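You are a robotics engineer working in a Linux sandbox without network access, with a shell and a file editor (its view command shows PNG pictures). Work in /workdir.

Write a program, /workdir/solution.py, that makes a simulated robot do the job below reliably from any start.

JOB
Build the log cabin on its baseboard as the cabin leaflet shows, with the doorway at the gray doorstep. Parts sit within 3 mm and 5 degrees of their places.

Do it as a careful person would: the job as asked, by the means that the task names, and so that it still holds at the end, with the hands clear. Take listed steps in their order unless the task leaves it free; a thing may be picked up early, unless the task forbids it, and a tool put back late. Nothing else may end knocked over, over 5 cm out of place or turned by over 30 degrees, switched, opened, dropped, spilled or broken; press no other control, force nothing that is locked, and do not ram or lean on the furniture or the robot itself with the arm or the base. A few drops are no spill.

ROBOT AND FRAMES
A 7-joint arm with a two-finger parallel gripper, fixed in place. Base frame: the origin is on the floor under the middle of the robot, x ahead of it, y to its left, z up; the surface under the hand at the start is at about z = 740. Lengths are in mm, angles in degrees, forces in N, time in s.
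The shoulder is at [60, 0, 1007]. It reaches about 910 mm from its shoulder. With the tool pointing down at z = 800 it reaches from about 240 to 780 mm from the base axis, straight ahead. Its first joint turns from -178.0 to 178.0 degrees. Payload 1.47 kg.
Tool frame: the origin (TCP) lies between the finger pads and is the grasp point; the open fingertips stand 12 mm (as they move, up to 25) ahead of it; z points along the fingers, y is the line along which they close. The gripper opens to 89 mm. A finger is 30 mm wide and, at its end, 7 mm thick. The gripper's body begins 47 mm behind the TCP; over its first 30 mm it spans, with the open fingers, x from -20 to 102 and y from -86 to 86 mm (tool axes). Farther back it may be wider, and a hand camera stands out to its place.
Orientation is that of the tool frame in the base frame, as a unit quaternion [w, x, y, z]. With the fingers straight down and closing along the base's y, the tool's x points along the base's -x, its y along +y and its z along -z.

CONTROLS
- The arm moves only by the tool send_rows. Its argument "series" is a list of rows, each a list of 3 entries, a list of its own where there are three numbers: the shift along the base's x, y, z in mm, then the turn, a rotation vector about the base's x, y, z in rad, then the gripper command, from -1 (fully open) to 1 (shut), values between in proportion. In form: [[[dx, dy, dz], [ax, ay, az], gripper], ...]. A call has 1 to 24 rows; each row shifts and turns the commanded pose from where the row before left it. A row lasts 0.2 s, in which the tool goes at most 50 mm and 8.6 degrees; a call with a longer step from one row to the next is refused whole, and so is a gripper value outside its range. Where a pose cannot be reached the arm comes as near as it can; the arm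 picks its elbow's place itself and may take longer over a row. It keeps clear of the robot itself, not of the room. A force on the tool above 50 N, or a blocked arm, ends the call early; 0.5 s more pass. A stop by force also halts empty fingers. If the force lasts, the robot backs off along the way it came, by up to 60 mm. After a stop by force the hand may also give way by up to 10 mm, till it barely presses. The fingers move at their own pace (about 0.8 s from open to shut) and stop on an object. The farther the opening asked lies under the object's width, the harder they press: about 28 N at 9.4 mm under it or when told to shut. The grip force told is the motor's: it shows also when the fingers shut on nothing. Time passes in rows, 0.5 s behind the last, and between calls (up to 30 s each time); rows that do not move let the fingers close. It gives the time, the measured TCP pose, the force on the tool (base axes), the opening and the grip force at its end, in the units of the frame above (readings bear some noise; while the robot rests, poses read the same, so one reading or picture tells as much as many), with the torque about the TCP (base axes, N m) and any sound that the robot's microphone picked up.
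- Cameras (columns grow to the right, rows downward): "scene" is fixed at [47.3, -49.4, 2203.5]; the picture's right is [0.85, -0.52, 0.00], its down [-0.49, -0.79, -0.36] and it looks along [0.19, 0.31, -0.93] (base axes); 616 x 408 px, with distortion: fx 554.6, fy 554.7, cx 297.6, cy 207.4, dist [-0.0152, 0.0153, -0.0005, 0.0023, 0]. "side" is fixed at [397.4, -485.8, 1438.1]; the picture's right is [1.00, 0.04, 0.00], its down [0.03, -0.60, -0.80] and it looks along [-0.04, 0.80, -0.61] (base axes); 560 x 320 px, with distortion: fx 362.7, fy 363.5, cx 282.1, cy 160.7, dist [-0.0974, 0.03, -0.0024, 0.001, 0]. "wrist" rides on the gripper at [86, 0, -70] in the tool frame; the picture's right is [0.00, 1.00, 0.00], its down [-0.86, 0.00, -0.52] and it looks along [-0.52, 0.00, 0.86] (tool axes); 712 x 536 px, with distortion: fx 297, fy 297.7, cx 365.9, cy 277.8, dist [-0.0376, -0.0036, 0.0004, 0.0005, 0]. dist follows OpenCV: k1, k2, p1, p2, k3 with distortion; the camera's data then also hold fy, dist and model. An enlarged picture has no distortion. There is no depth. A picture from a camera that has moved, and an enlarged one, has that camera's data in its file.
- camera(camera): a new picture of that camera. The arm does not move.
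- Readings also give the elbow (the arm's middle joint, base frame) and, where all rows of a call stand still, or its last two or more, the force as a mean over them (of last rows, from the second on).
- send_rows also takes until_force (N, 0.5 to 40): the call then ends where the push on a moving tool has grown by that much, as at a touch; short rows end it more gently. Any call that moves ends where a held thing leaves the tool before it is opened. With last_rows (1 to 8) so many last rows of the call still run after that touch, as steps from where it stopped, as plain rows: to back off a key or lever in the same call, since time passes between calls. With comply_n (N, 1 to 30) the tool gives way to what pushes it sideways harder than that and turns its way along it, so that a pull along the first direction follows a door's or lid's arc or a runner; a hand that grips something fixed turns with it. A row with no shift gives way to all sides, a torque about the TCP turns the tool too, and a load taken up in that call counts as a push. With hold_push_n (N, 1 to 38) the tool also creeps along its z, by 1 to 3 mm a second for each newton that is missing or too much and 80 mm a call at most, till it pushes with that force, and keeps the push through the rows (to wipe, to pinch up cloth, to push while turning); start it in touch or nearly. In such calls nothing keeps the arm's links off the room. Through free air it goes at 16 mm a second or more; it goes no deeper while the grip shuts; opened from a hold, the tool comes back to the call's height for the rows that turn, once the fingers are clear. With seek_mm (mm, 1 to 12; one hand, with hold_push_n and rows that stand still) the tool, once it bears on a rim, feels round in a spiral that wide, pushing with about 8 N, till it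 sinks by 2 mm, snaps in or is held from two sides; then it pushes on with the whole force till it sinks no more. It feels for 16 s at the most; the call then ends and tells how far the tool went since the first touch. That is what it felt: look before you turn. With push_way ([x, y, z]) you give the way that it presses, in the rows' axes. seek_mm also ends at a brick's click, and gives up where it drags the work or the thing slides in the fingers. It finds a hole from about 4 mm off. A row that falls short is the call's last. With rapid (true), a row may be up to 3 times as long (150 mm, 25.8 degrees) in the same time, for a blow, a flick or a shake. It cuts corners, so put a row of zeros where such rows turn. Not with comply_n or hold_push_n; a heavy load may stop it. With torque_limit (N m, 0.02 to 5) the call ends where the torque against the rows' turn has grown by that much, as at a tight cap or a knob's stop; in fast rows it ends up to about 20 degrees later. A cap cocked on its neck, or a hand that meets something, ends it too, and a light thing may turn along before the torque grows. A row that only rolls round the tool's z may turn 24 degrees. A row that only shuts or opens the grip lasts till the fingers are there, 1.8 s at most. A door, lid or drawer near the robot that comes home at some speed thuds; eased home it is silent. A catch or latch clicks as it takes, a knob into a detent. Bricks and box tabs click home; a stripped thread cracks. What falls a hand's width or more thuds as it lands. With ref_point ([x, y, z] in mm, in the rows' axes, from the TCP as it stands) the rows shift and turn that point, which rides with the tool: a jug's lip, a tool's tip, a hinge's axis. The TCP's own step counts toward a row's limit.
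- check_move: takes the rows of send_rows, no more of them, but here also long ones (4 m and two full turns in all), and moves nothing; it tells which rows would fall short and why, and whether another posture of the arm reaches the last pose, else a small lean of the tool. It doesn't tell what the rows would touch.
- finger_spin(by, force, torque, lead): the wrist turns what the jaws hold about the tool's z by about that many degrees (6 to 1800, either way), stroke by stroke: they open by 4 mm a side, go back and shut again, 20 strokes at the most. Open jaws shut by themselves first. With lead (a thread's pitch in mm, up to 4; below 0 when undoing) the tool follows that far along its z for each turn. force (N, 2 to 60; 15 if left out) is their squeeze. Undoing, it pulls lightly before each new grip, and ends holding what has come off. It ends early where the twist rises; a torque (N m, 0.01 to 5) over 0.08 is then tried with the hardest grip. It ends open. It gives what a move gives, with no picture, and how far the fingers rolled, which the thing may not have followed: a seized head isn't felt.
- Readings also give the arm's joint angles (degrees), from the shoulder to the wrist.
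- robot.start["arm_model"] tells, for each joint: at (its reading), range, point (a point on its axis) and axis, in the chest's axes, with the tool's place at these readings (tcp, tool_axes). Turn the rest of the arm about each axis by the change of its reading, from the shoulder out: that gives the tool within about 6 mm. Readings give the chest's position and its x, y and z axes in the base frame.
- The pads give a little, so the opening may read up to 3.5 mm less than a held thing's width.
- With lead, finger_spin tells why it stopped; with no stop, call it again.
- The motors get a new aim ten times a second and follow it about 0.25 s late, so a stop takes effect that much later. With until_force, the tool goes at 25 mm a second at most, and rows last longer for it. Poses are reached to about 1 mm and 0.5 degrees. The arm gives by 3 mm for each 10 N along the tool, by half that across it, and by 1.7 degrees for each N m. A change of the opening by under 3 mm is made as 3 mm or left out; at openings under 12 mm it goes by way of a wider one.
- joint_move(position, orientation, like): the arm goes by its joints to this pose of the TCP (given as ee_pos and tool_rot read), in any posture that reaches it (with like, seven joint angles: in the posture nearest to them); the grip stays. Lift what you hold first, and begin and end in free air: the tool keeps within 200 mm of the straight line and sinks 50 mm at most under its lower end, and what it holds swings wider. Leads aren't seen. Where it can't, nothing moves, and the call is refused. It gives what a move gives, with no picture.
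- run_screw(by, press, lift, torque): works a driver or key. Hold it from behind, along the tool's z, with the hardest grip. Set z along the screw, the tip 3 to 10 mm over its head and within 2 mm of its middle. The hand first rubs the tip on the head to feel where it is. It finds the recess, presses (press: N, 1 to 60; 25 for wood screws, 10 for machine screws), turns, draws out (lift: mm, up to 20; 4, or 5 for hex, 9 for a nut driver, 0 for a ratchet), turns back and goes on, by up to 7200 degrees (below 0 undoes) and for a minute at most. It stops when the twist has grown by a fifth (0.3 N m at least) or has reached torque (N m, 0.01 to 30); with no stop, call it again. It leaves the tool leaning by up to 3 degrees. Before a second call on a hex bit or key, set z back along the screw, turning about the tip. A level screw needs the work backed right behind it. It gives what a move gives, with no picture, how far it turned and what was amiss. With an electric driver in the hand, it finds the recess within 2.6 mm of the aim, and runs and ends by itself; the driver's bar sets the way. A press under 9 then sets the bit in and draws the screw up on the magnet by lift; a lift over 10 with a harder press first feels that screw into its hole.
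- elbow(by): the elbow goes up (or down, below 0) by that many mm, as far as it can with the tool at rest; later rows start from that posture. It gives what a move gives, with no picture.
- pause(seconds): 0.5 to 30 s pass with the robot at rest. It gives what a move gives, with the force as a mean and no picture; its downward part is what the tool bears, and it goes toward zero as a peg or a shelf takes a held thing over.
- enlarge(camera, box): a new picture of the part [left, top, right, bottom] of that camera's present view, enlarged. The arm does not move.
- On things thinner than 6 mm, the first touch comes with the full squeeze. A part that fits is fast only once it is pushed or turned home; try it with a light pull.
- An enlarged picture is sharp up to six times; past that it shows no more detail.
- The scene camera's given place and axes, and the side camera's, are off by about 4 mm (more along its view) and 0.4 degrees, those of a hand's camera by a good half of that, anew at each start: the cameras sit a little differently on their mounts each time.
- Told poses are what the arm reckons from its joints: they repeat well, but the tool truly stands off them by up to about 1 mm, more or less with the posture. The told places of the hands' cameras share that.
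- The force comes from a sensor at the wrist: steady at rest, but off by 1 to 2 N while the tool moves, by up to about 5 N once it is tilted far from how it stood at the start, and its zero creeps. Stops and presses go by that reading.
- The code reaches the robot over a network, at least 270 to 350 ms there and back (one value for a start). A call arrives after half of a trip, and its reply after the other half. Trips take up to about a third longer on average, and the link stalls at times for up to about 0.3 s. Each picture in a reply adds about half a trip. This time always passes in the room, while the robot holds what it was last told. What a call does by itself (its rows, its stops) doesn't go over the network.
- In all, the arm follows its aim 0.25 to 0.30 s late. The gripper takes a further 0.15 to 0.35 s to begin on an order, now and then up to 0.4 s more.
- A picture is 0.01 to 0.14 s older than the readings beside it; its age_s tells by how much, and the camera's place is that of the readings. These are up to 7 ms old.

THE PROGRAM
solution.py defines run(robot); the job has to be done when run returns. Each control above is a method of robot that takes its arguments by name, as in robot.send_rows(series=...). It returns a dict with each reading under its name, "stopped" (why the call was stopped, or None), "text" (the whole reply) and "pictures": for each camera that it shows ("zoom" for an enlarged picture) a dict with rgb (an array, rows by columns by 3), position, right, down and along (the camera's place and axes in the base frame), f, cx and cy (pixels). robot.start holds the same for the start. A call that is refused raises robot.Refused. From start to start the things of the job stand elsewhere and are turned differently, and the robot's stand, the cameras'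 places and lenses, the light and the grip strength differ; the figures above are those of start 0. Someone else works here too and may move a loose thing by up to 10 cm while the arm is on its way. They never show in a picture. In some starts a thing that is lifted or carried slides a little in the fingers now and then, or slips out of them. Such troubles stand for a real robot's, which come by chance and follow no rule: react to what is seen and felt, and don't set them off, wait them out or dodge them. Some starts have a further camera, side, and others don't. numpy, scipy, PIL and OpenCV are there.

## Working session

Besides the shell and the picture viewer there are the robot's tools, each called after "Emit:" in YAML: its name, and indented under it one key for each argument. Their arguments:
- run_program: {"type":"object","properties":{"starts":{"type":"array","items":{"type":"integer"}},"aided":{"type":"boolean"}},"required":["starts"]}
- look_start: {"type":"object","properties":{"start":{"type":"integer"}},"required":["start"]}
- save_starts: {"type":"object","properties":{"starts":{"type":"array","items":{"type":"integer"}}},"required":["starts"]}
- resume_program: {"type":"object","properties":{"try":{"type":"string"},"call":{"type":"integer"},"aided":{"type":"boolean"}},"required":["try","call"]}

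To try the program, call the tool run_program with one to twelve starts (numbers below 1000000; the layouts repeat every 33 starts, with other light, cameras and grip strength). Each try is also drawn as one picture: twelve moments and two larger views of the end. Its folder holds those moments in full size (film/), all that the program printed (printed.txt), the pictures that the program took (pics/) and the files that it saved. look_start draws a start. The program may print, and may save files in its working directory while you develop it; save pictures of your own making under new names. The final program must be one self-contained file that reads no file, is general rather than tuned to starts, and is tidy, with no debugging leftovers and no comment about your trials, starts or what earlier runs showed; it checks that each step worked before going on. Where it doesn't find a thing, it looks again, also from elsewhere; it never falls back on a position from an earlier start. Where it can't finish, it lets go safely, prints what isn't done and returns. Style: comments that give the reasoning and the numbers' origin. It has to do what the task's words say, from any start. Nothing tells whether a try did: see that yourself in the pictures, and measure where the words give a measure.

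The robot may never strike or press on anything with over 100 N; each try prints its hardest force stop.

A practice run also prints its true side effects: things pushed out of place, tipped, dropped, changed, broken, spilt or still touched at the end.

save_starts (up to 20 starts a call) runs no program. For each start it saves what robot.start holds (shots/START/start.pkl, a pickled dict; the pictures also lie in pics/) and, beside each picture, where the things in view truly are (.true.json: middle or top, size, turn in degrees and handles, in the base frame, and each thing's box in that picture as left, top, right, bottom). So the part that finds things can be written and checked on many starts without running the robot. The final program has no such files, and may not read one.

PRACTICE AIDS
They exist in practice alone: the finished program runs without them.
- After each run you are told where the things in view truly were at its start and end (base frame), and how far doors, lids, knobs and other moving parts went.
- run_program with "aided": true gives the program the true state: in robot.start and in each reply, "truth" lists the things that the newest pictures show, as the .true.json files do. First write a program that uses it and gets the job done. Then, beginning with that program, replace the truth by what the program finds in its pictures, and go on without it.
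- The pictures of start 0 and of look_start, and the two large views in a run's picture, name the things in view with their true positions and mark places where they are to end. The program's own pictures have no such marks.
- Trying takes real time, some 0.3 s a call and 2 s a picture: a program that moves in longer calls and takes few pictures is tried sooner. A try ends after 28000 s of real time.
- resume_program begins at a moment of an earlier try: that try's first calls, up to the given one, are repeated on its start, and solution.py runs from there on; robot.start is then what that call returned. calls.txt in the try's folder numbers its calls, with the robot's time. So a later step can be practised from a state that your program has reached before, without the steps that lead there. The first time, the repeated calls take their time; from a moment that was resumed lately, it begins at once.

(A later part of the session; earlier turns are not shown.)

```bash
cd /workdir; cat dev/30_vision.py dev/40_arm.py
```

```text
# ---------------------------------------------------------------- pictures

# The hand's camera in the tool frame, as the robot's data give it.
EYE = frame(np.c_[[0, 1, 0], unit([-0.856, 0, -0.517]), unit([-0.517, 0, 0.856])],
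            [85.8, 0.0, -70.7])
# Paints as ranges of (ln R/G, ln B/G), which shading hardly changes: from the
# lit to the shaded look, read off pictures that were balanced on the baseboard.
PAINTS = {
    "log": ((0.40, -0.45), (0.70, -0.65)),
    "gable": ((0.26, -0.72), (0.56, -0.88)),
    "slat": ((-0.30, -0.18), (-0.90, -0.62)),
    "base": ((-0.26, -0.57), (-0.36, -0.85)),
    "step": ((-0.03, -0.03), (0.0, 0.0)),
    "board": ((0.06, -0.20), (0.13, -0.36)),
    "table": ((-0.20, 0.14), (-0.45, 0.32)),
}
TABLE_TINT = np.array([-0.25, 0.18])


def tint(rgb):
    """The 4 grey levels that are added keep the grain of dark pixels small."""
    logs = np.log(np.maximum(rgb, 0) + 4.0)
    return logs[..., [0, 2]] - logs[..., 1:2]


def likeness(paint, tints, spread=0.2):
    a, b = np.array(PAINTS[paint], np.float32)
    along = np.clip((tints - a) @ (b - a) / ((b - a) @ (b - a)), 0, 1)
    return np.exp(-((tints - a - along[..., None] * (b - a)) ** 2).sum(-1) / spread ** 2)


def colour_cast(views):
    """The table is the bluest thing in the room, which tells how a camera shifts all tints."""
    rgb = np.vstack([view.rgb[::3, ::3].reshape(-1, 3) for view in views])
    tints = tint(rgb[(rgb.max(1) > 60) & (rgb.max(1) < 250)])
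    blue = tints[:, 1] - tints[:, 0]
    return np.median(tints[blue > np.percentile(blue, 99) - 0.15], axis=0) - TABLE_TINT


def tip_ahead(opening):
    """The fingertips' lead over the TCP: on 55 mm links they swing from 12 (open) to 25 mm."""
    return math.sqrt(55.0 ** 2 - (opening / 2 - 9.0) ** 2) - 30.0


class View:
    """A picture without distortion, and the camera that took it."""

    def __init__(self, picture, opening=None, mount=np.eye(4), cast=np.zeros(2)):
        self.f, self.centre = picture["f"], np.array([picture["cx"], picture["cy"]])
        rgb = np.asarray(picture["rgb"], np.float32)
        self.known = np.ones(rgb.shape[:2], np.float32)
        if picture.get("dist") is not None:
            told = np.array([[self.f, 0, self.centre[0]], [0, picture["fy"], self.centre[1]],
                             [0, 0, 1]])
            ideal = told.copy()
            ideal[1, 1] = self.f
            rgb, self.known = (cv2.undistort(image, told, np.array(picture["dist"], float),
                                             None, ideal) for image in (rgb, self.known))
        self.rgb = cv2.GaussianBlur(rgb, (0, 0), 0.7)
        axes = Rotation.from_matrix(np.c_[picture["right"], picture["down"], picture["along"]])
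        self.told = frame(axes.as_matrix(), picture["position"])
        self.T = self.told @ mount
        self.cast = cast
        self.opening = opening     # None for a fixed camera

    @property
    def eye(self):
        return self.T[:3, 3]

    @property
    def tool(self):
        return self.told @ inv(EYE)

    def project(self, points):
        local = carry(inv(self.T), points)
        depth = local[..., 2].clip(1.0)
        return self.centre + self.f * local[..., :2] / depth[..., None], depth

    def sees(self, points, margin=4):
        """Which points lie in the picture and aren't behind the fingers."""
        pixels, depth = self.project(points)
        size = np.array(self.rgb.shape[1::-1])
        seen = (depth > 20) & ((pixels > margin) & (pixels < size - 1 - margin)).all(-1)
        if self.opening is not None:
            eye, local = carry(inv(self.tool), self.eye), carry(inv(self.tool), points)
            reach = np.minimum(1, (tip_ahead(self.opening) + 3 - eye[2])
                               / (local[..., 2] - eye[2]).clip(1e-3))
            seen &= eye[0] + reach * (local[..., 0] - eye[0]) > 20
        return seen

    def covered(self, bodies, spare=1.5, paints=tuple(PAINTS)):
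        """A mask of the pixels that the bodies' pieces in those paints take up, with mm to spare."""
        mask = np.zeros(self.known.shape, np.uint8)
        for body in bodies:
            for paint, corners in zip(body.shape.paints, body.shape.corners):
                pixels, depth = self.project(carry(body.T, corners))
                if paint in paints and depth.min() > 20:
                    outline = cv2.convexHull(pixels.round().astype(np.int32))
                    cv2.fillConvexPoly(mask, outline, 1)
                    cv2.polylines(mask, [outline], True, 1, 1 + int(2 * spare * self.f / depth.min()))
        return mask

    def sample(self, pixels, image=None):
        return cv2.remap(self.rgb if image is None else image, pixels.astype(np.float32), None,
                         cv2.INTER_LINEAR, borderMode=cv2.BORDER_REPLICATE)


class Edges:
    """A body's visible edge points in a view, each with the picture's edges across it."""

    def __init__(self, body, view, others, reach):
        shape, R = body.shape, body.T[:3, :3]
        at, a, b = carry(body.T, shape.at), shape.side_a @ R.T, shape.side_b @ R.T
        sight = unit(at - view.eye)
        swap = ((a - b) * sight).sum(1) > 0
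        a, b = np.where(swap[:, None], b, a), np.where(swap[:, None], a, b)
        face_a, face_b = -(a * sight).sum(1), -(b * sight).sum(1)
        outline = (face_a > 0) & (face_b <= 0)
        # The light comes from above: a crease shows where its faces rise differently.
        crease = (face_b > 0.15) & ((a * b).sum(1) < 0.75) & (abs(a[:, 2] - b[:, 2]) > 0.4)
        keep = np.flatnonzero((outline | crease) & view.sees(at))
        for other in others:
            keep = keep[other.hits(view.eye, at[keep]) < 0]
        self.view, self.at, self.span = view, at[keep], shape.span[keep]
        self.count = len(keep)
        if not self.count:
            return
        a, b, sight, outline, face_a = a[keep], b[keep], sight[keep], outline[keep], face_a[keep]
        tangent = shape.tangent[keep] @ R.T
        self.span = self.span * np.linalg.norm(np.cross(tangent, sight), axis=1)
        # `across` is square to the edge and to the sight line, and leads away from face a.
        self.across = unit(np.cross(tangent, sight))
        over_a = np.cross(tangent, a)
        over_a *= -np.sign((over_a * b).sum(1, keepdims=True))
        self.across *= -np.sign((self.across * over_a).sum(1, keepdims=True) + 1e-9)
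        paints = np.array(shape.paints)[shape.piece[keep]]
        alike = ~outline
        for other in others:
            behind = other.hits(view.eye, self.at + self.across + 300 * sight)
            alike |= (behind >= 0) & (np.array(other.shape.paints)[behind] == paints)
        brighter = np.where(outline, 0, np.sign(a[:, 2] - b[:, 2]))
        shaded = outline & (a[:, 2] < 0.1) & (face_a > 0.12)
        self._search(reach, paints, alike, brighter, shaded)
        self.sure = ~alike
        # The foot of a steep face runs into its own shadow, so it is a poor measure.
        self.worth = self.span * np.where(shaded, 1.0 if body.aloft else 0.15, 1.0)

    def _search(self, reach, paints, alike, brighter, shaded):
        view = self.view
        pixels, depth = view.project(self.at)
        self.grain = depth / view.f                              # mm for a pixel
        pitch = max(np.median(self.grain), 0.2)
        way = view.project(self.at + pitch * self.across)[0] - pixels
        n = int(reach / pitch) + 6
        steps = np.arange(-n, n + 1)
        line = pixels[:, None] + steps[None, :, None] * way[:, None]
        aside = way[:, None, ::-1] * [1.5, -1.5]
        rgb = sum(view.sample(line + k * aside) for k in (-1, 0, 1)) / 3
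        rise = np.linalg.norm(rgb[:, 2:] - rgb[:, :-2], axis=2)
        before, peak, after = rise[:, 2:-4], rise[:, 3:-3], rise[:, 4:-2]
        self.offsets = pitch * (steps[4:-4] + np.clip(
            0.5 * (after - before) / np.maximum(2 * peak - before - after, 1e-3), -0.5, 0.5))
        inner = (rgb[:, 1:-7] + rgb[:, 2:-6]) / 2
        outer = (rgb[:, 6:-2] + rgb[:, 7:-1]) / 2
        contrast = np.linalg.norm(np.log((inner + 15) / (outer + 15)), axis=2)
        step_down = (inner - outer).sum(2) > 0
        dark = np.clip((48 - inner.max(2)) / 22, 0, 1)
        like_in, like_out = np.zeros((2,) + peak.shape)
        for paint in set(paints):
            rows = paints == paint
            like_in[rows] = likeness(paint, tint(inner[rows]) - view.cast)
            like_out[rows] = likeness(paint, tint(outer[rows]) - view.cast)
        # An outline has the part's paint inside and another outside. A steep
        # face may be nearly black, and is darker than the ground behind it.
        trust = np.where(shaded[:, None], np.maximum(like_in, dark) * np.where(step_down, 0.2, 1),
                         np.maximum(like_in, 0.25 * dark)) * (1 - 0.9 * like_out)
        order = np.where(brighter[:, None] == 0, 0.3, 0.6 * (step_down == (brighter[:, None] > 0)))
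        trust = np.where(alike[:, None], order * np.maximum(like_in, like_out), trust)
        self.weights = (trust * contrast ** 2 / (contrast ** 2 + 0.25 ** 2)
                        * ((peak > before) & (peak >= after) & (peak > 3)))

    def pull(self, moved, width):
        """Mean offset and weight of the picture's edges near points that have `moved` across."""
        width = np.maximum(width, 0.7 * self.grain)[:, None]
        gaps = self.offsets - moved[:, None]
        near = self.weights * np.exp(-0.5 * (gaps / width) ** 2)
        total = near.sum(1)
        return (near * gaps).sum(1) / (total + 1e-9), total / (total + 0.15)


def fit(bodies, views, slack, others=(), reach=(6, 3, 1.5), about=None, mount_slack=None):
    """Moves the bodies as one until their edges lie on the pictures' edges.

    slack: how far (mm and degrees, in the frame `about`) they are expected to be off.
    With mount_slack the camera's seat on the hand is fitted too, and returned.
    Sets each body's match.
    """
    about = bodies[0].T.copy() if about is None else about
    starts, seats = [b.T for b in bodies], [v.T for v in views]
    everything = list(bodies) + [b for b in others if b not in bodies
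                                 and any(b.near(own, 40) for own in bodies)]
    stiffness = np.r_[slack, np.full(6, 1e-6) if mount_slack is None else mount_slack] ** -2.0
    change = np.zeros(12)
    for limit in reach:
        seen = [(b, Edges(b, v, everything, limit)) for b in bodies for v in views]
        seen = [(b, e) for b, e in seen if e.count]
        here = about @ untwist(change[:6])
        slopes = [np.c_[_slopes(e, here), -_slopes(e, e.view.T)] for _, e in seen]
        step = np.zeros(12)
        for width in limit * np.array([0.6, 0.45, 0.35, 0.25, 0.18, 0.18]):
            normal, side = np.diag(stiffness), -stiffness * (change + step)
            for (_, e), slope in zip(seen, slopes):
                gap, weight = e.pull(slope @ step, width)
                # Neighbouring points err alike: 8 mm of edge count as one measurement.
                weight = weight * e.worth / 8 / (0.15 ** 2 + (0.4 * e.grain) ** 2)
                normal, side = normal + (slope.T * weight) @ slope, side + slope.T @ (weight * gap)
            step += np.linalg.solve(normal, side)
        change += step
        for body, start in zip(bodies, starts):
            body.T = about @ untwist(change[:6]) @ inv(about) @ start
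        for view, seat in zip(views, seats):
            view.T = seat @ untwist(change[6:])
    for body in bodies:
        found, total = 0.0, 15.0   # a scrap of outline proves little
        for (owner, e), slope in zip(seen, slopes):
            if owner is body:
                found += (e.pull(slope @ step, 0.4)[1] * e.span)[e.sure].sum()
                total += e.span[e.sure].sum()
        body.match = found / total
    return untwist(change[6:])


def fit_along(body, views, slack, others, about):
    """Fits a part that may have slid far along itself, which its long edges wouldn't show."""
    start, tries = body.T, []
    for slide in (0, -7, 7, -14, 14, -21, 21, -28, 28):
        body.T = start @ shift(x=slide)
        fit([body], views, slack, others, (5, 2.5, 1.2), about)
        tries.append((body.match - 0.001 * abs(slide), body.T))
    body.match, body.T = max(tries, key=lambda pair: pair[0])


def _slopes(edges, T):
    """How far each point moves across its edge for 1 mm or 1 degree of a twist in frame T."""
    moment = np.radians(np.cross(edges.at - T[:3, 3], edges.across))
    return np.c_[edges.across @ T[:3, :3], moment @ T[:3, :3]]


# ---------------------------------------------------------------- the arm

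SHOULDER = np.array([60.0, 0.0, 1007.0])
FULL_OPEN = 89.0
SHORT = "the arm fell short"


def upright_hand(yaw):
    """The tool's axes with the fingers straight down and the camera toward `yaw`."""
    return turn(z=yaw) @ turn(x=180)


def bearing(point):
    return heading(point - SHOULDER)


def radius(point):
    return float(np.hypot(*(point - SHOULDER)[:2]))


def stance(T, wrist=None):
    """A tool pose as x, y, z, yaw and lean (a level rotation vector), to be blended linearly.

    The yaw is unwrapped as the last joint needs it, whose zero has the camera
    pointing away from the robot. That joint's reading settles the doubtful half turn.
    """
    axis = np.cross(-UP, T[:3, 2])
    lean = unit(axis) * angle_between(-UP, T[:3, 2])
    ahead = bearing(T[:3, 3]) - (0.0 if wrist is None else wrist)
    yaw = ahead + wrap(heading((turn(*-lean) @ T)[:3, 0]) - ahead)
    return np.r_[T[:3, 3], yaw, lean[:2]]


def posed(s):
    return shift(*s[:3]) @ turn(s[4], s[5]) @ upright_hand(s[3])


def strain(T):
    """How awkward a tool pose is: 0 when easy, 1 at the arm's limits."""
    # The link lengths are those of the arm's model: the wrist lies 247 mm behind the TCP and
    # 76 mm to the robot's side, and the stretched arm takes it 649 mm from the shoulder.
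    way = T[:3, 2]
    out = T[:3, 3] - 247.0 * way - SHOULDER
    span = np.linalg.norm(out - 76.0 * unit(out - way * (out @ way)))
    wrist = abs(stance(T)[3] - bearing(T[:3, 3]))
    return max(0.0, (span - 590.0) / 52.0, (250.0 - span) / 110.0,
               (250.0 - min(radius(T[:3, 3]), radius(SHOULDER + out))) / 100.0, (wrist - 110.0) / 55.0)


def shell(x0, x1, y0, y1, z0, z1, step):
    """Points on the faces of a box."""
    lines = [np.linspace(a, b, math.ceil(abs(b - a) / step) + 1)
             for a, b in ((x0, x1), (y0, y1), (z0, z1))]
    points = np.stack(np.meshgrid(*lines), -1).reshape(-1, 3)
    return points[((points == [x0, y0, z0]) | (points == [x1, y1, z1])).any(1)]


@functools.lru_cache(None)
def hand_points(opening):
    """Points on the hand in the tool frame. All but the fingers have 5 mm to spare."""
    tip, half = tip_ahead(opening), opening / 2
    # A finger is 7 mm thick at its end and 32 mm at its joint, 60 mm farther back.
    fingers = [(x, side * (half + share * (7 + 0.42 * back)), tip - back)
               for x in (-15, -7.5, 0, 7.5, 15) for side in (-1, 1) for share in (0, 0.5, 1)
               for back in (0, 2.5, 5, 8, 12, 16, 21, 28, 36, 44)]
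    return np.vstack([fingers,
                      shell(-25, 25, -half - 46, half + 46, -90, tip - 50, 12),     # linkage
                      shell(-43, 43, -62, 62, -150, -77, 16),                       # housing
                      shell(60, 107, -28, 28, -150, -50, 14),                       # camera
                      shell(-67, 55, -55, 55, -310, -95, 28)])                      # wrist


class Arm:
    """Moves the tool along straight, eased legs and keeps the newest readings."""

    def __init__(self, robot):
        self.robot, self.readings = robot, robot.start
        self.asked = FULL_OPEN
        # The pose readings are biased against the told place of the hand's camera.
        # Everything is measured by that camera, so its pictures set the bias.
        self.bias = np.zeros(6)
        # Rows add up on the commanded pose, which the tool misses by some 0.3 mm at random.
        self.aim = self.pose
        self.agree_with(View(robot.start["pictures"]["wrist"]), 1.0)

    @property
    def pose(self):
        w, x, y, z = self.readings["tool_rot"]
        axes = turn(*self.bias[3:])[:3, :3] @ Rotation.from_quat([x, y, z, w]).as_matrix()
        return frame(axes, self.readings["ee_pos"] + self.bias[:3])

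    @property
    def opening(self):
        return self.readings["opening"]

    @property
    def stance(self):
        return stance(self.aim, self.readings["joint angles"][6])

    def agree_with(self, view, share=0.15):
        before = self.pose
        self.bias += share * np.r_[(view.tool - before)[:3, 3], twist(view.tool @ inv(before))[3:]]
        self.aim = self.pose @ inv(before) @ self.aim

    def _rows(self, poses):
        grip = float(np.clip(1 - 2 * self.asked / FULL_OPEN, -1, 1))
        return [[(b[:3, 3] - a[:3, 3]).tolist(),
                 Rotation.from_matrix(b[:3, :3] @ a[:3, :3].T).as_rotvec().tolist(), grip]
                for a, b in zip([self.aim] + poses, poses)]

    def send(self, poses, **options):
        """Goes through the poses, one for each row. Returns why it was stopped, or None."""
        for first in range(0, len(poses), 24):
            batch = poses[first:first + 24]
            self.readings = self.robot.send_rows(series=self._rows(batch), **options)
            self.aim = batch[-1]
            if self.readings["stopped"] or "out of reach" in self.readings["text"]:
                self.aim = self.pose
                return self.readings["stopped"] or SHORT
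        for _ in range(4):
            if np.linalg.norm((self.pose - self.aim)[:3, 3]) < 4:
                return None
            self.readings = self.robot.pause(seconds=0.5)      # the arm lags on fast swings
        self.aim = self.pose
        return SHORT

    def path(self, goals, step=48.0, swing=8.0):
        """Poses for rows of at most `step` mm and `swing` degrees, slower near each goal."""
        poses, a = [], self.stance
        for goal in goals:
            b = stance(goal)
            rows = max(np.linalg.norm((b - a)[:3]) / step,
                       np.linalg.norm((b - a)[3:]) * 1.05 / swing)
            count = math.ceil(rows + 1.2) if rows > 0.3 else 1
            pace = np.minimum(1.0, np.minimum(np.arange(count), np.arange(count)[::-1]) * 0.6 + 0.4)
            poses += [posed(a + (b - a) * share) for share in pace.cumsum() / pace.sum()]
            a = b
        return poses

    def move(self, *goals, step=48.0, swing=8.0, **options):
        return self.send(self.path(goals, step, swing), **options)

    def settle(self, share=0.2):
        """Waits in free air till the tool is at rest, and learns where rows really lead."""
        for _ in range(5):
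            before = self.pose
            self.readings = self.robot.pause(seconds=0.5)
            if np.linalg.norm(twist(inv(before) @ self.pose)) < 0.6:
                break
        self.aim = blend(self.aim, self.pose, share)

    @property
    def winding(self):
        """Rows let joints 1 and 3 drift against each other, till one of them comes to its end."""
        return abs(self.readings["joint angles"][2])

    def raise_elbow(self):
        if self.winding > 35:
            self.readings = self.robot.elbow(by=200)
            self.aim = blend(self.aim, self.pose, 0.5)

    def unwind(self, T):
        """Goes by the joints to a pose in free air, in a posture like that of the start."""
        ahead = bearing(T[:3, 3])
        x, y, z, w = Rotation.from_matrix(T[:3, :3]).as_quat()
        self.readings = self.robot.joint_move(
            position=T[:3, 3].tolist(), orientation=[w, x, y, z],
            like=[ahead, 0.0, 0.0, 100.0, 0.0, 80.0, ahead - stance(T)[3]])
        self.aim = self.pose

    def grip(self, opening):
        self.asked = opening
        self.send([self.aim])
```

```bash
cd /workdir; cat dev/35_world.py
```

```text
# ---------------------------------------------------------------- the table and what lies on it

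TABLE = np.array([1280.0, 596.0])  # its sides, measured in the pictures
TABLE_Z = 740.0                    # as the task tells it; a touch makes it exact later
LEAFLET_LEAN = 30.0                # the leaflets lean back by 33 degrees or more
WOOD = ("log", "gable")
CELL = 4.0                         # of the lattice in which fallen parts are sought
SLIDING = [4, 4, 0.01, 0.01, 0.01, 3]      # the slack of a thing that only slides on the ground


def disc(cells):
    return cv2.getStructuringElement(cv2.MORPH_ELLIPSE, (int(cells) | 1,) * 2)


def blobs(mask, least):
    """The connected parts of a mask that have at least so many cells, largest first."""
    count, labels, stats, _ = cv2.connectedComponentsWithStats(mask.astype(np.uint8))
    order = sorted(range(1, count), key=lambda k: -stats[k, cv2.CC_STAT_AREA])
    return [labels == k for k in order if stats[k, cv2.CC_STAT_AREA] >= least]


class Grid:
    """A level raster of points around the origin of T, on which pictures are laid flat."""

    def __init__(self, T, half_x, half_y, cell):
        x, y = np.meshgrid(np.arange(-half_x, half_x, cell), np.arange(-half_y, half_y, cell))
        self.T, self.cell = T, cell
        self.points = carry(T, np.stack([x, y, 0 * x], -1))

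    def share(self, views, paints, hiding=(), spread=0.2):
        """How much each cell looks like one of the paints: a mean of the views, NaN if unseen."""
        total, count = np.zeros((2,) + self.points.shape[:2])
        for view in views:
            pixels = view.project(self.points)[0]
            seen = view.sees(self.points) & (view.sample(pixels, view.covered(hiding)) == 0)
            rgb = view.sample(pixels)[seen]
            tints = tint(rgb) - view.cast
            total[seen] += np.max([likeness(paint, tints, spread) for paint in paints], axis=0)
            count[seen] += 1
        return total / np.where(count > 0, count, np.nan)

    def footprint(self, bodies, spare=0.0):
        mask = np.zeros(self.points.shape[:2], np.uint8)
        back = inv(self.T)
        for body in bodies:
            cells = (carry(back, body.points) - carry(back, self.points[0, 0]))[:, :2] / self.cell
            cv2.fillConvexPoly(mask, cv2.convexHull(cells.round().astype(np.int32)), 1)
        return cv2.dilate(mask, disc(2 * spare / self.cell)) > 0

    def rectangles(self, inside, around, sides, yaws):
        """Scores and frames, best first, of rectangles with much of one map in and one round them."""
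        inner = (sides / self.cell).round().astype(int)
        outer, size = inner + 8, inside.shape[::-1]
        best, best_yaw = np.zeros((2,) + inside.shape)
        for yaw in yaws:
            M = cv2.getRotationMatrix2D(np.array(size) / 2, yaw, 1)
            sums = [cv2.boxFilter(cv2.warpAffine(image, M, size), -1, tuple(window),
                                  normalize=False, borderType=cv2.BORDER_CONSTANT)
                    for image, window in ((inside, inner), (around, outer), (around, inner))]
            score = sums[0] / inner.prod() + (sums[1] - sums[2]) / (outer.prod() - inner.prod())
            score = cv2.warpAffine(score, M, size, flags=cv2.WARP_INVERSE_MAP)
            best, best_yaw = np.maximum(best, score), np.where(score > best, yaw, best_yaw)
        while True:
            cell = np.unravel_index(best.argmax(), best.shape)
            yield best[cell], shift(*self.points[cell]) @ turn(z=heading(self.T[:3, 0]) + best_yaw[cell])
            best[np.linalg.norm(self.points - self.points[cell], axis=2) < min(sides) - 10] = 0


def find_table(views):
    """The table's frame (x to the right, y away from the robot), or None."""
    grid = Grid(shift(z=TABLE_Z), 1400, 1400, 6.0)
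    blue = (grid.share(views, ["table"], spread=0.14) > 0.8).astype(np.uint8)
    patches = blobs(cv2.morphologyEx(blue, cv2.MORPH_OPEN, disc(5)), 250)
    if not patches:
        return None
    cells = grid.points[np.any(patches, axis=0)]
    # The leaflets hide much of the back. The front edge is where most blue cells line up foremost.
    yaws = bearing(cells.mean(0)) + np.arange(-60, 60, 0.25)
    depths = np.array([cells @ level(yaw) for yaw in yaws])
    depths -= np.percentile(depths, 0.1, axis=1, keepdims=True)
    T = turn(z=yaws[np.clip(15 - depths, 0, 10).sum(1).argmax()] - 90)
    low, high = np.percentile(carry(inv(T), cells), [0.1, 99.9], axis=0)
    if (high - low)[0] < 0.7 * TABLE[0] or (high - low)[1] > 1.2 * TABLE[1]:
        return None
    return T @ shift((low[0] + high[0]) / 2, low[1] - 3 + TABLE[1] / 2, TABLE_Z)


def base_guesses(views, table):
    """The two poses of the baseboard that fit the best green rectangle."""
    grid = Grid(table @ shift(z=BASE_H), *TABLE / 2, 3.0)
    green = np.nan_to_num(grid.share(views, ["base"]))
    slab = SHAPES["base"].corners[0]
    T = next(grid.rectangles(green, -green, np.ptp(slab, axis=0)[:2], np.arange(0.0, 180.0, 2.0)))[1]
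    return [T @ turn(z=yaw) @ shift(y=-slab[:, 1].mean()) for yaw in (0, 180)]


def find_base(views, table):
    tries = [Body("base", T) for T in base_guesses(views, table)]
    for body in tries:
        fit([body], views, [6, 6, 4, 0.1, 0.1, 3], reach=(8, 4, 2))
    best = max(tries, key=lambda body: body.match)
    return best if best.match > 0.4 else None


def lying_poses(kind, step):
    """The ways in which a part can rest, with x along it, on ground at z = 0 or by a step in it."""
    if kind == "slat":
        return [shift(z=SLAT_H / 2), shift(z=SLAT_H / 2 + RAIL_H)]
    if kind == "gable":
        # It stands, lies flat, or leans on something.
        return [shift(z=LOG_H / 2)] + [shift(y=-side * 4, z=z) @ turn(x=-side * tilt) for side in
                                       (-1, 1) for z, tilt in ((GABLE_W / 2, 90), (18, 60))]
    poses = [shift(z=LOG_H / 2), shift(z=LOG_W / 2) @ turn(x=90)]
    poses += [shift(z=LOG_H / 2) @ turn(x=roll) for roll in (-45, 45) if step]
    return poses + [turn(z=180) @ T for T in poses] if kind == "door" else poses


def best_bars(share, cell, kinds):
    """For each kind, the score, cell and angle of the bar that fits best into a map."""
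    size = int(np.hypot(*share.shape)) + 2
    found = {kind: (-1.0,) for kind in kinds}
    for angle in np.arange(0.0, 180.0, 3.0):
        M = cv2.getRotationMatrix2D((share.shape[1] / 2, share.shape[0] / 2), angle, 1)
        M[:, 2] += (size - np.array(share.shape[::-1])) / 2
        turned = cv2.warpAffine(share.astype(np.float32), M, (size, size))

        def mean(length, width, along=0.0, across=0.0):
            window = int(length / cell) | 1, int(width / cell) | 1
            blurred = cv2.blur(turned, window, borderType=cv2.BORDER_CONSTANT)
            return np.roll(blurred, (round(across / cell), round(along / cell)), (0, 1))

        for kind in kinds:
            length, width = (SHAPES[kind].high - SHAPES[kind].low)[:2]
            # The bar is full, also near both its ends, and the paint stops at its ends and sides.
            inside = np.minimum(*(mean(14, width - 4, s * (length / 2 - 9)) for s in (-1, 1)))
            beyond = np.maximum(*(mean(6, width - 4, s * (length / 2 + 8)) for s in (-1, 1)))
            beside = sum(mean(length, 4, 0, s * (width / 2 + 7)) for s in (-1, 1))
            score = 0.6 * mean(length - 4, width - 2) + 0.4 * inside - 0.35 * beyond - 0.15 * beside
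            spot = np.unravel_index(score.argmax(), score.shape)
            if score[spot] > found[kind][0]:
                found[kind] = score[spot], cv2.invertAffineTransform(M) @ [*spot[::-1], 1], angle
    return found


def likely_poses(cells, votes, shape):
    """Poses in which a part covers the most votes: of many random tries, the best ones breed.

    Pictures from above leave a tall heap of votes over and under a part, into which it would
    also fit on end. So each of its axes gets its turn as the most upright one.
    """
    seeds = np.flatnonzero(votes >= 2)
    random = np.random.default_rng(0)
    inner = random.choice(shape.core, 120)
    weights = votes.flat[seeds] ** 3
    for axis in range(3) if len(seeds) >= 20 else ():
        turns = Rotation.from_quat(random.normal(size=(12000, 4)))
        turns = turns[abs(turns.as_matrix()[:, 2]).argmax(1) == axis]
        turns = Rotation.concatenate([turns] * 3)
        places = (cells.reshape(-1, 3)[random.choice(seeds, len(turns), p=weights / weights.sum())]
                  - turns.apply(random.choice(inner, len(turns))))
        for spread in 8 * 0.85 ** np.arange(14):
            points = places[:, None] + inner @ turns.as_matrix().transpose(0, 2, 1)
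            index = np.moveaxis((points - cells[0, 0, 0]) / CELL, -1, 0)
            order = np.argsort(-map_coordinates(votes, index, order=1, cval=-3).mean(1))
            best = frame(turns[order[0]].as_matrix(), places[order[0]])
            parents = order[:150].repeat(20)
            noise = random.normal(0, spread, (len(parents), 6)) * [2, 0.6, 0.6, 1.5, 0.8, 0.8]
            places = places[parents] + turns[parents].apply(noise[:, :3])
            turns = turns[parents] * Rotation.from_rotvec(noise[:, 3:], degrees=True)
        yield best


class World:
    """What is known of the things on the table."""

    def __init__(self, views, table, base):
        self.table, self.base = table.copy(), base
        self.table[2, 3] = base.T[2, 3] - BASE_H
        self.placed, self.loose = [], []
        self.misses = []                       # tool poses at which a grip has failed
        self.grid = Grid(self.table @ shift(z=4), *TABLE / 2 - 12, 3.0)
        self.boards = self._find_boards(views, self.grid)
        self.lumps = self._find_lumps(views, self.grid)

    def _find_boards(self, views, grid):
        """A board is a pale rectangle of known size with the table's blue round it."""
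        pale = np.nan_to_num(grid.share(views, ("board", "slat") + WOOD, spread=0.15))
        blue = np.nan_to_num(grid.share(views, ["table"]))
        pale[grid.footprint([self.base])] = -1
        boards = []
        for score, T in grid.rectangles(pale - blue, blue, np.ptp(SHAPES["board"].points, axis=0)[:2],
                                        np.arange(-20.0, 20.1, 2.0)):
            if score < 0.8:
                return boards
            boards.append(Body("board", shift(z=-4) @ T))
            fit(boards[-1:], views, SLIDING, [self.base], reach=(8, 4, 2))

    def _find_lumps(self, views, grid):
        """Whatever else hides the table: the leaflets and the cloth. They get a leaflet's slope."""
        other = (grid.share(views, ["table"], spread=0.14) < 0.15) & (grid.share(views, WOOD) < 0.4)
        other = (other & ~grid.footprint(self.boards + [self.base], 12)).astype(np.uint8)
        # Shadows are thin and go; the brown prints on a leaflet are holes and get filled.
        other = cv2.morphologyEx(other, cv2.MORPH_OPEN, disc(3))
        for patch in blobs(other, 3000 / grid.cell ** 2):
            outlines = cv2.findContours(patch.astype(np.uint8), cv2.RETR_EXTERNAL,
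                                        cv2.CHAIN_APPROX_SIMPLE)[0]
            cv2.drawContours(other, outlines, -1, 1, cv2.FILLED)
        other = cv2.morphologyEx(other, cv2.MORPH_CLOSE, disc(5))
        other = cv2.dilate(cv2.morphologyEx(other, cv2.MORPH_OPEN, disc(7)), disc(3))
        lumps = []
        for patch in blobs(other, 3000 / grid.cell ** 2):
            cells = carry(inv(self.table), grid.points[patch])[:, :2].astype(np.float32)
            rim = cv2.approxPolyDP(cv2.convexHull(cells), 4.0, True)[:, 0]
            if len(rim) > 2:
                corners = [(x, y + z * math.tan(math.radians(LEAFLET_LEAN)), z)
                           for x, y in rim for z in (0, 300)]
                lumps.append(Body("lump", self.table, Shape([("table", corners)])))
        return lumps

    @property
    def cabin(self):
        return [self.base] + self.placed

    @property
    def things(self):
        return self.boards + self.cabin + self.loose

    @property
    def vacant(self):
        return [seat for seat in SEATS if all(body.seat is not seat for body in self.placed)]

    @property
    def wanted(self):
        return collections.Counter(seat.kind for seat in self.vacant)

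    @property
    def missing(self):
        return self.wanted - collections.Counter(body.kind for body in self.loose)

    @property
    def surplus(self):
        return collections.Counter(body.kind for body in self.loose) - self.wanted

    @property
    def cabin_lost(self):
        return self.base.match < 0.25

    @property
    def topmost(self):
        """The built-in parts that no other holds down."""
        return [body for body in self.placed if body.kind == "slat"
                or all(other.T[2, 3] < body.T[2, 3] + 1 for other in self.touching(body))]

    def touching(self, body):
        points = carry(body.T, body.shape.at)
        return [other for other in self.placed if other.distance(points).min() < 1]

    def drift_under(self, seat):
        """How far the logs whose notches a seat's part goes into were seen to be off their seats."""
        drifts = [body.drift for body in self.touching(Body(seat.kind, self.base.T @ seat.T))
                  if abs(seat.T[2, 3] - body.seat.T[2, 3] - LOG_H / 2) < 1]
        return np.mean(drifts or [np.zeros(3)], axis=0)

    def unseat(self, body):
        self.placed.remove(body)
        self.loose.append(body)
        return body

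    def on_base(self, body):
        slab = self.base.shape.corners[0]
        local = carry(inv(self.base.T), body.middle)[:2]
        return ((local > slab.min(0)[:2]) & (local < slab.max(0)[:2])).all()

    def raised(self, body):
        """Does the part lie on others? A board's edge or a rail lifts it by 9 mm at most."""
        under = body.middle[2] - abs(body.resting[:3, 2]) @ body.size / 2
        return under > self.ground(body.middle[None])[0] + 11

    def on_table(self, points, margin):
        return (abs(carry(inv(self.table), points)[..., :2]) < TABLE / 2 - margin).all()

    def ground(self, points):
        """The height of the table, a board or the baseboard under each point."""
        heights = np.full(len(points), self.table[2, 3])
        for body in self.boards + [self.base]:
            slab = body.shape.corners[0]
            local = carry(inv(body.T), points)[:, :2]
            over = ((local > slab.min(0)[:2]) & (local < slab.max(0)[:2])).all(1)
            heights[over] = body.T[2, 3] + slab[:, 2].max()
        return heights

    def clearance(self, points, skip=(), enough=15.0):
        """The least distance of the points from the table and all that is on it, up to `enough`."""
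        low, high = points.min(0), points.max(0)
        least = min(enough, low[2] - self.table[2, 3])
        bodies = [body for body in self.things + self.lumps if body not in skip]
        lows, highs = np.array([(body.low, body.high) for body in bodies]).transpose(1, 0, 2)
        for k in np.flatnonzero(((low < highs + least) & (high > lows - least)).all(1)):
            if least < 0:
                break
            near = ((points > lows[k] - least) & (points < highs[k] + least)).all(1)
            least = bodies[k].distance(points[near]).min(initial=least)
        return least

    def has_room(self, points, gap, but):
        """Are the points that far from all but the ground and that one part?"""
        return all(body.distance(points).min() > gap for body in self.cabin + self.loose + self.lumps
                   if body is not but and body.distance(points[:1])[0] < 250)

    def room_round(self, body):
        """How far the part's points are, on average, from the things that could hinder a grip."""
        points = carry(body.T, body.shape.at[::8])
        others = [other for other in self.cabin + self.loose + self.lumps if other is not body]
        return np.min([other.distance(points) for other in others], axis=0).clip(0, 60).mean()

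    def discover(self, views, middle=None):
        """Adds the unknown parts that the views show, on the whole table or around a point."""
        # The pictures agree best at the height of the parts' tops.
        grid = Grid(self.table @ shift(z=16), *TABLE / 2 + 30, 2.0) if middle is None else \
            Grid(shift(*middle[:2], self.table[2, 3] + 16), 220, 220, 2.0)
        # Paint that runs out of the pictures could be taken for a shorter part.
        seen = np.any([view.sees(grid.points) for view in views], axis=0).astype(np.uint8)
        rim = cv2.erode(seen, disc(5), borderValue=0) == 0
        new = []
        for paints in (("slat",), WOOD):
            kinds = [kind for kind in self.wanted if SHAPES[kind].paints[0] in paints]
            share = np.nan_to_num(grid.share(views, paints, self.placed + self.loose))
            share[grid.footprint(self.loose + self.placed, 3) | self._off_limits(grid)] = 0
            done = np.zeros(share.shape, bool)
            while kinds:
                patches = blobs((share > 0.45) & ~done, 450 / grid.cell ** 2)
                if not patches:
                    break
                whole = not rim[patches[0]].any()
                body = whole and self._explain(views, grid, share, patches[0], kinds)
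                if body and self.admit(body):
                    new.append(body)
                    share[grid.footprint([body], 4)] = 0
                else:
                    done |= patches[0]
        return [body for body in new if body in self.loose]

    def admit(self, body):
        """Adds the part, unless it lies inside one that shows more of its outline."""
        # Two logs that run right through each other share 4000 cubic mm.
        inside = [other for other in self.loose + self.placed
                  if other.near(body, 0) and body.overlap(other) > 2000]
        if any(other in self.placed or other.match * other.size[0] > body.match * body.size[0]
               for other in inside):
            return False
        self.loose = [other for other in self.loose if other not in inside] + [body]
        return True

    def _off_limits(self, grid):
        """Cells with prints or sills, which have the parts' colours."""
        flat = grid.points.copy()
        flat[..., 2] = self.table[2, 3] + 20
        local = carry(inv(self.base.T), flat)
        sills = (abs(local[..., 0]) < 100) & (abs(abs(local[..., 1]) - BAY_Y) < 12)
        away = (abs(carry(inv(self.table), flat)[..., :2]) > TABLE / 2 + [-18, 60]).any(-1)
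        return np.any([sills, away] + [lump.distance(flat) < 0 for lump in self.lumps], axis=0)

    def _explain(self, views, grid, share, patch, kinds):
        """The part that best explains a patch of paint, or None."""
        rows, columns = np.nonzero(patch)
        top, left = max(rows.min() - 10, 0), max(columns.min() - 10, 0)
        near = share * (cv2.dilate(patch.astype(np.uint8), disc(12 / grid.cell)) > 0)
        bars = best_bars(near[top:rows.max() + 10, left:columns.max() + 10], grid.cell, kinds)
        good = max(0.25, max(bar[0] for bar in bars.values()) - 0.15)
        tries = []
        for kind, (score, cell, angle) in bars.items():
            if score < good:
                continue
            middle = grid.points[0, 0] + grid.T[:3, :2] @ (grid.cell * (cell + [left, top]))
            bar = shift(*middle[:2]) @ turn(z=heading(grid.T[:3, 0]) + angle)
            half = SHAPES[kind].high[0] - 5
            ends = self.ground(carry(bar, [[-half, 0, 0], [0, 0, 0], [half, 0, 0]]))
            if ends[1] < ends.max():                           # it leans over a board's edge
                bar = bar @ shift(z=ends[::2].mean()) @ turn(
                    y=math.degrees((ends[0] - ends[2]) / (2 * half)))
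            else:
                bar = bar @ shift(z=ends[1])
            close = [view for view in views if view.sees(bar[:3, 3], 20)]
            step = np.ptp(self.ground(carry(bar, [[0, -16, 0], [0, 16, 0]]))) > 0
            for pose in lying_poses(kind, step):
                body = Body(kind, bar @ pose)
                flat = self.refit(body, close, reach=(8, 4, 2))
                # A short part, tilted, also fits a piece of a long one, but leaves paint over.
                covers = grid.footprint([body], 3)[patch].mean()
                tries.append((body.match + 0.3 * score + 0.4 * covers + 0.08 * flat, body))
        best = max(tries, key=lambda item: item[0], default=(0, None))[1]
        return best if best and best.match > 0.4 else None

    def refit(self, body, views, reach=(4, 2, 1.5)):
        """Fits a part's pose. Tells whether it lies flat on the ground, and then puts it just so."""
        roll = {"gable": 15, "slat": 3}.get(body.kind, 0.3)   # a log's roll hardly shows
        fit([body], views, [5, 5, 5, roll, 6, 6], self.cabin + self.loose, reach)
        lying = body.T @ body.resting
        flat = shift(*lying[:3, 3]) @ turn(z=heading(lying[:3, 0])) @ inv(body.resting)
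        points = carry(flat, body.shape.points)
        under = self.ground(body.middle[None])[0]
        if lying[2, 2] < 0.99 or abs(lying[2, 0]) > 0.06 or self.ground(points).max() > under:
            return False
        for height in (under, under + RAIL_H) if body.kind == "slat" else (under,):
            if abs(points[:, 2].min() - height) < 4:
                body.T = shift(z=height - points[:, 2].min()) @ flat
                fit([body], views, SLIDING, self.cabin + self.loose, reach[-2:], shift(*body.middle))
                return True
        return False

    def revise(self, views, middle):
        """Checks the parts that the views show in full, and adds new ones around a point."""
        for board in self.boards:
            fit([board], views, [3, 3, 0.01, 0.01, 0.01, 0.5], self.cabin + self.loose, (8, 4, 1.5))
        for body in list(self.loose):
            showing = [view for view in views if view.sees(body.points).all()]
            if len(showing) > 1:
                self.refit(body, showing)
                if body.match < 0.4:
                    self.loose.remove(body)
        return self.discover(views, middle)

    def relocate(self, views):
        """Finds the cabin anew, wherever it has been moved, in pictures of the whole table."""
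        here = [body.T for body in self.cabin]
        tries = []
        for T in [self.base.T] + base_guesses(views, self.table):
            for body, start in zip(self.cabin, here):
                body.T = T @ inv(here[0]) @ start
            fit(self.cabin, views, SLIDING, reach=(8, 4, 2))
            tries.append((self.base.match, [body.T for body in self.cabin]))
        # The old place wins a tie, as a roof may hide the doorstep that tells front from back.
        self.base.match, poses = max(tries, key=lambda item: item[0] + 0.1 * (item is tries[0]))
        for body, T in zip(self.cabin, poses):
            body.T = T

    def start_afresh(self, views):
        """Finds the cabin, the boards and the loose parts anew."""
        self.relocate(views)
        self.boards = max(self._find_boards(views, self.grid), self.boards, key=len)
        self.loose = []
        self.discover(views)

    def search(self, views, kind):
        """Adds a part that lies in any pose, as one that has fallen on the cabin or on others."""
        cells, votes = self._votes(views, SHAPES[kind].paints[0])
        tries = [Body(kind, self.table @ T) for T in likely_poses(cells, votes, SHAPES[kind])]
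        for body in tries:
            close = [view for view in views if view.sees(body.middle, 20)]
            fit([body], close, [8, 8, 8, 12, 8, 8], self.cabin + self.loose, (8, 4, 2))
        for body in sorted(tries, key=lambda body: -body.match)[:2]:
            if self.confirm(body, [view for view in views if view.sees(body.middle, 20)]):
                return

    def confirm(self, body, views):
        """Fits a fallen part, whose roll and whose ends may have been mistaken; adds it if it shows."""
        along, across = body.T[:3, 0], unit(np.cross(UP, body.T[:3, 0]))
        unrolled = frame(np.c_[along, across, np.cross(along, across)], carry(body.T, body.shape.weight))
        starts = [unrolled @ turn(z=flip) @ turn(x=roll) @ shift(*-body.shape.weight)
                  for roll in range(0, 360 if body.kind == "gable" else 180, 30)
                  for flip in ((0, 180) if body.kind == "door" else (0,))]
        others, tries = self.cabin + self.loose, []
        for body.T in [body.T] + starts:
            fit([body], views, [6, 6, 6, 10, 5, 5], others, (8, 4, 2))
            shared = sum(body.overlap(other) for other in self.cabin if other.near(body, 0))
            # Where the pictures hardly tell, a part is likeliest to be upright, as it fell.
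            tries.append((body.match - 1e-4 * shared + 0.05 * body.T[2, 2] ** 2, body.T))
        body.T = max(tries, key=lambda item: item[0])[1]
        fit_along(body, views, [5, 5, 5, 5, 5, 5], others, None)
        self.refit(body, views)
        return body.match > 0.35 and self.admit(body)

    def _votes(self, views, paint):
        """Cells over the table, in its frame, and how much the pictures speak for a part in each.

        A picture votes for a cell where it shows the paint and no known thing explains that, and
        against it where it shows something else and no known thing may be hiding the cell.
        """
        cells = np.stack(np.meshgrid(np.arange(-TABLE[0] / 2, TABLE[0] / 2, CELL),
                                     np.arange(-TABLE[1] / 2 - 40, TABLE[1] / 4, CELL),
                                     np.arange(-CELL / 2, 170, CELL), indexing="ij"), -1)
        points = carry(self.table, cells.reshape(-1, 3))
        votes = np.zeros(len(points))
        known = self.cabin + self.loose
        for view in views:
            rgb = cv2.GaussianBlur(view.rgb, (0, 0), 1.0)
            tints = tint(rgb) - view.cast
            like = likeness(paint, tints) > 0.35
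            unsure = like | (rgb.max(2) < 40) | (view.covered(known, 1.5, WOOD + ("slat",)) > 0)
            # The two woods can be told apart only in good light.
            alike = [other for other in WOOD if paint in WOOD and other != paint]
            distinct = (rgb.max(2) > 60) & np.all([likeness(other, tints) < 0.2 for other in alike], 0)
            fresh = like & (view.covered(known, 2.5, [paint]) == 0) & (
                distinct | (view.covered(known, 2.5, alike) == 0))
            seen = view.sees(points)
            column, row = view.project(points[seen])[0].round().astype(int).T
            votes[seen] += np.where(fresh, 1.0, np.where(unsure, 0.0, -1.5))[row, column]
        hopeful = np.flatnonzero(votes > -1)
        for body in self.things + self.lumps:
            votes[hopeful[body.distance(points[hopeful]) < -1]] = -3
        votes[points[:, 2] < self.table[2, 3]] = -3
        return cells, votes.clip(-3).reshape(cells.shape[:3])
```

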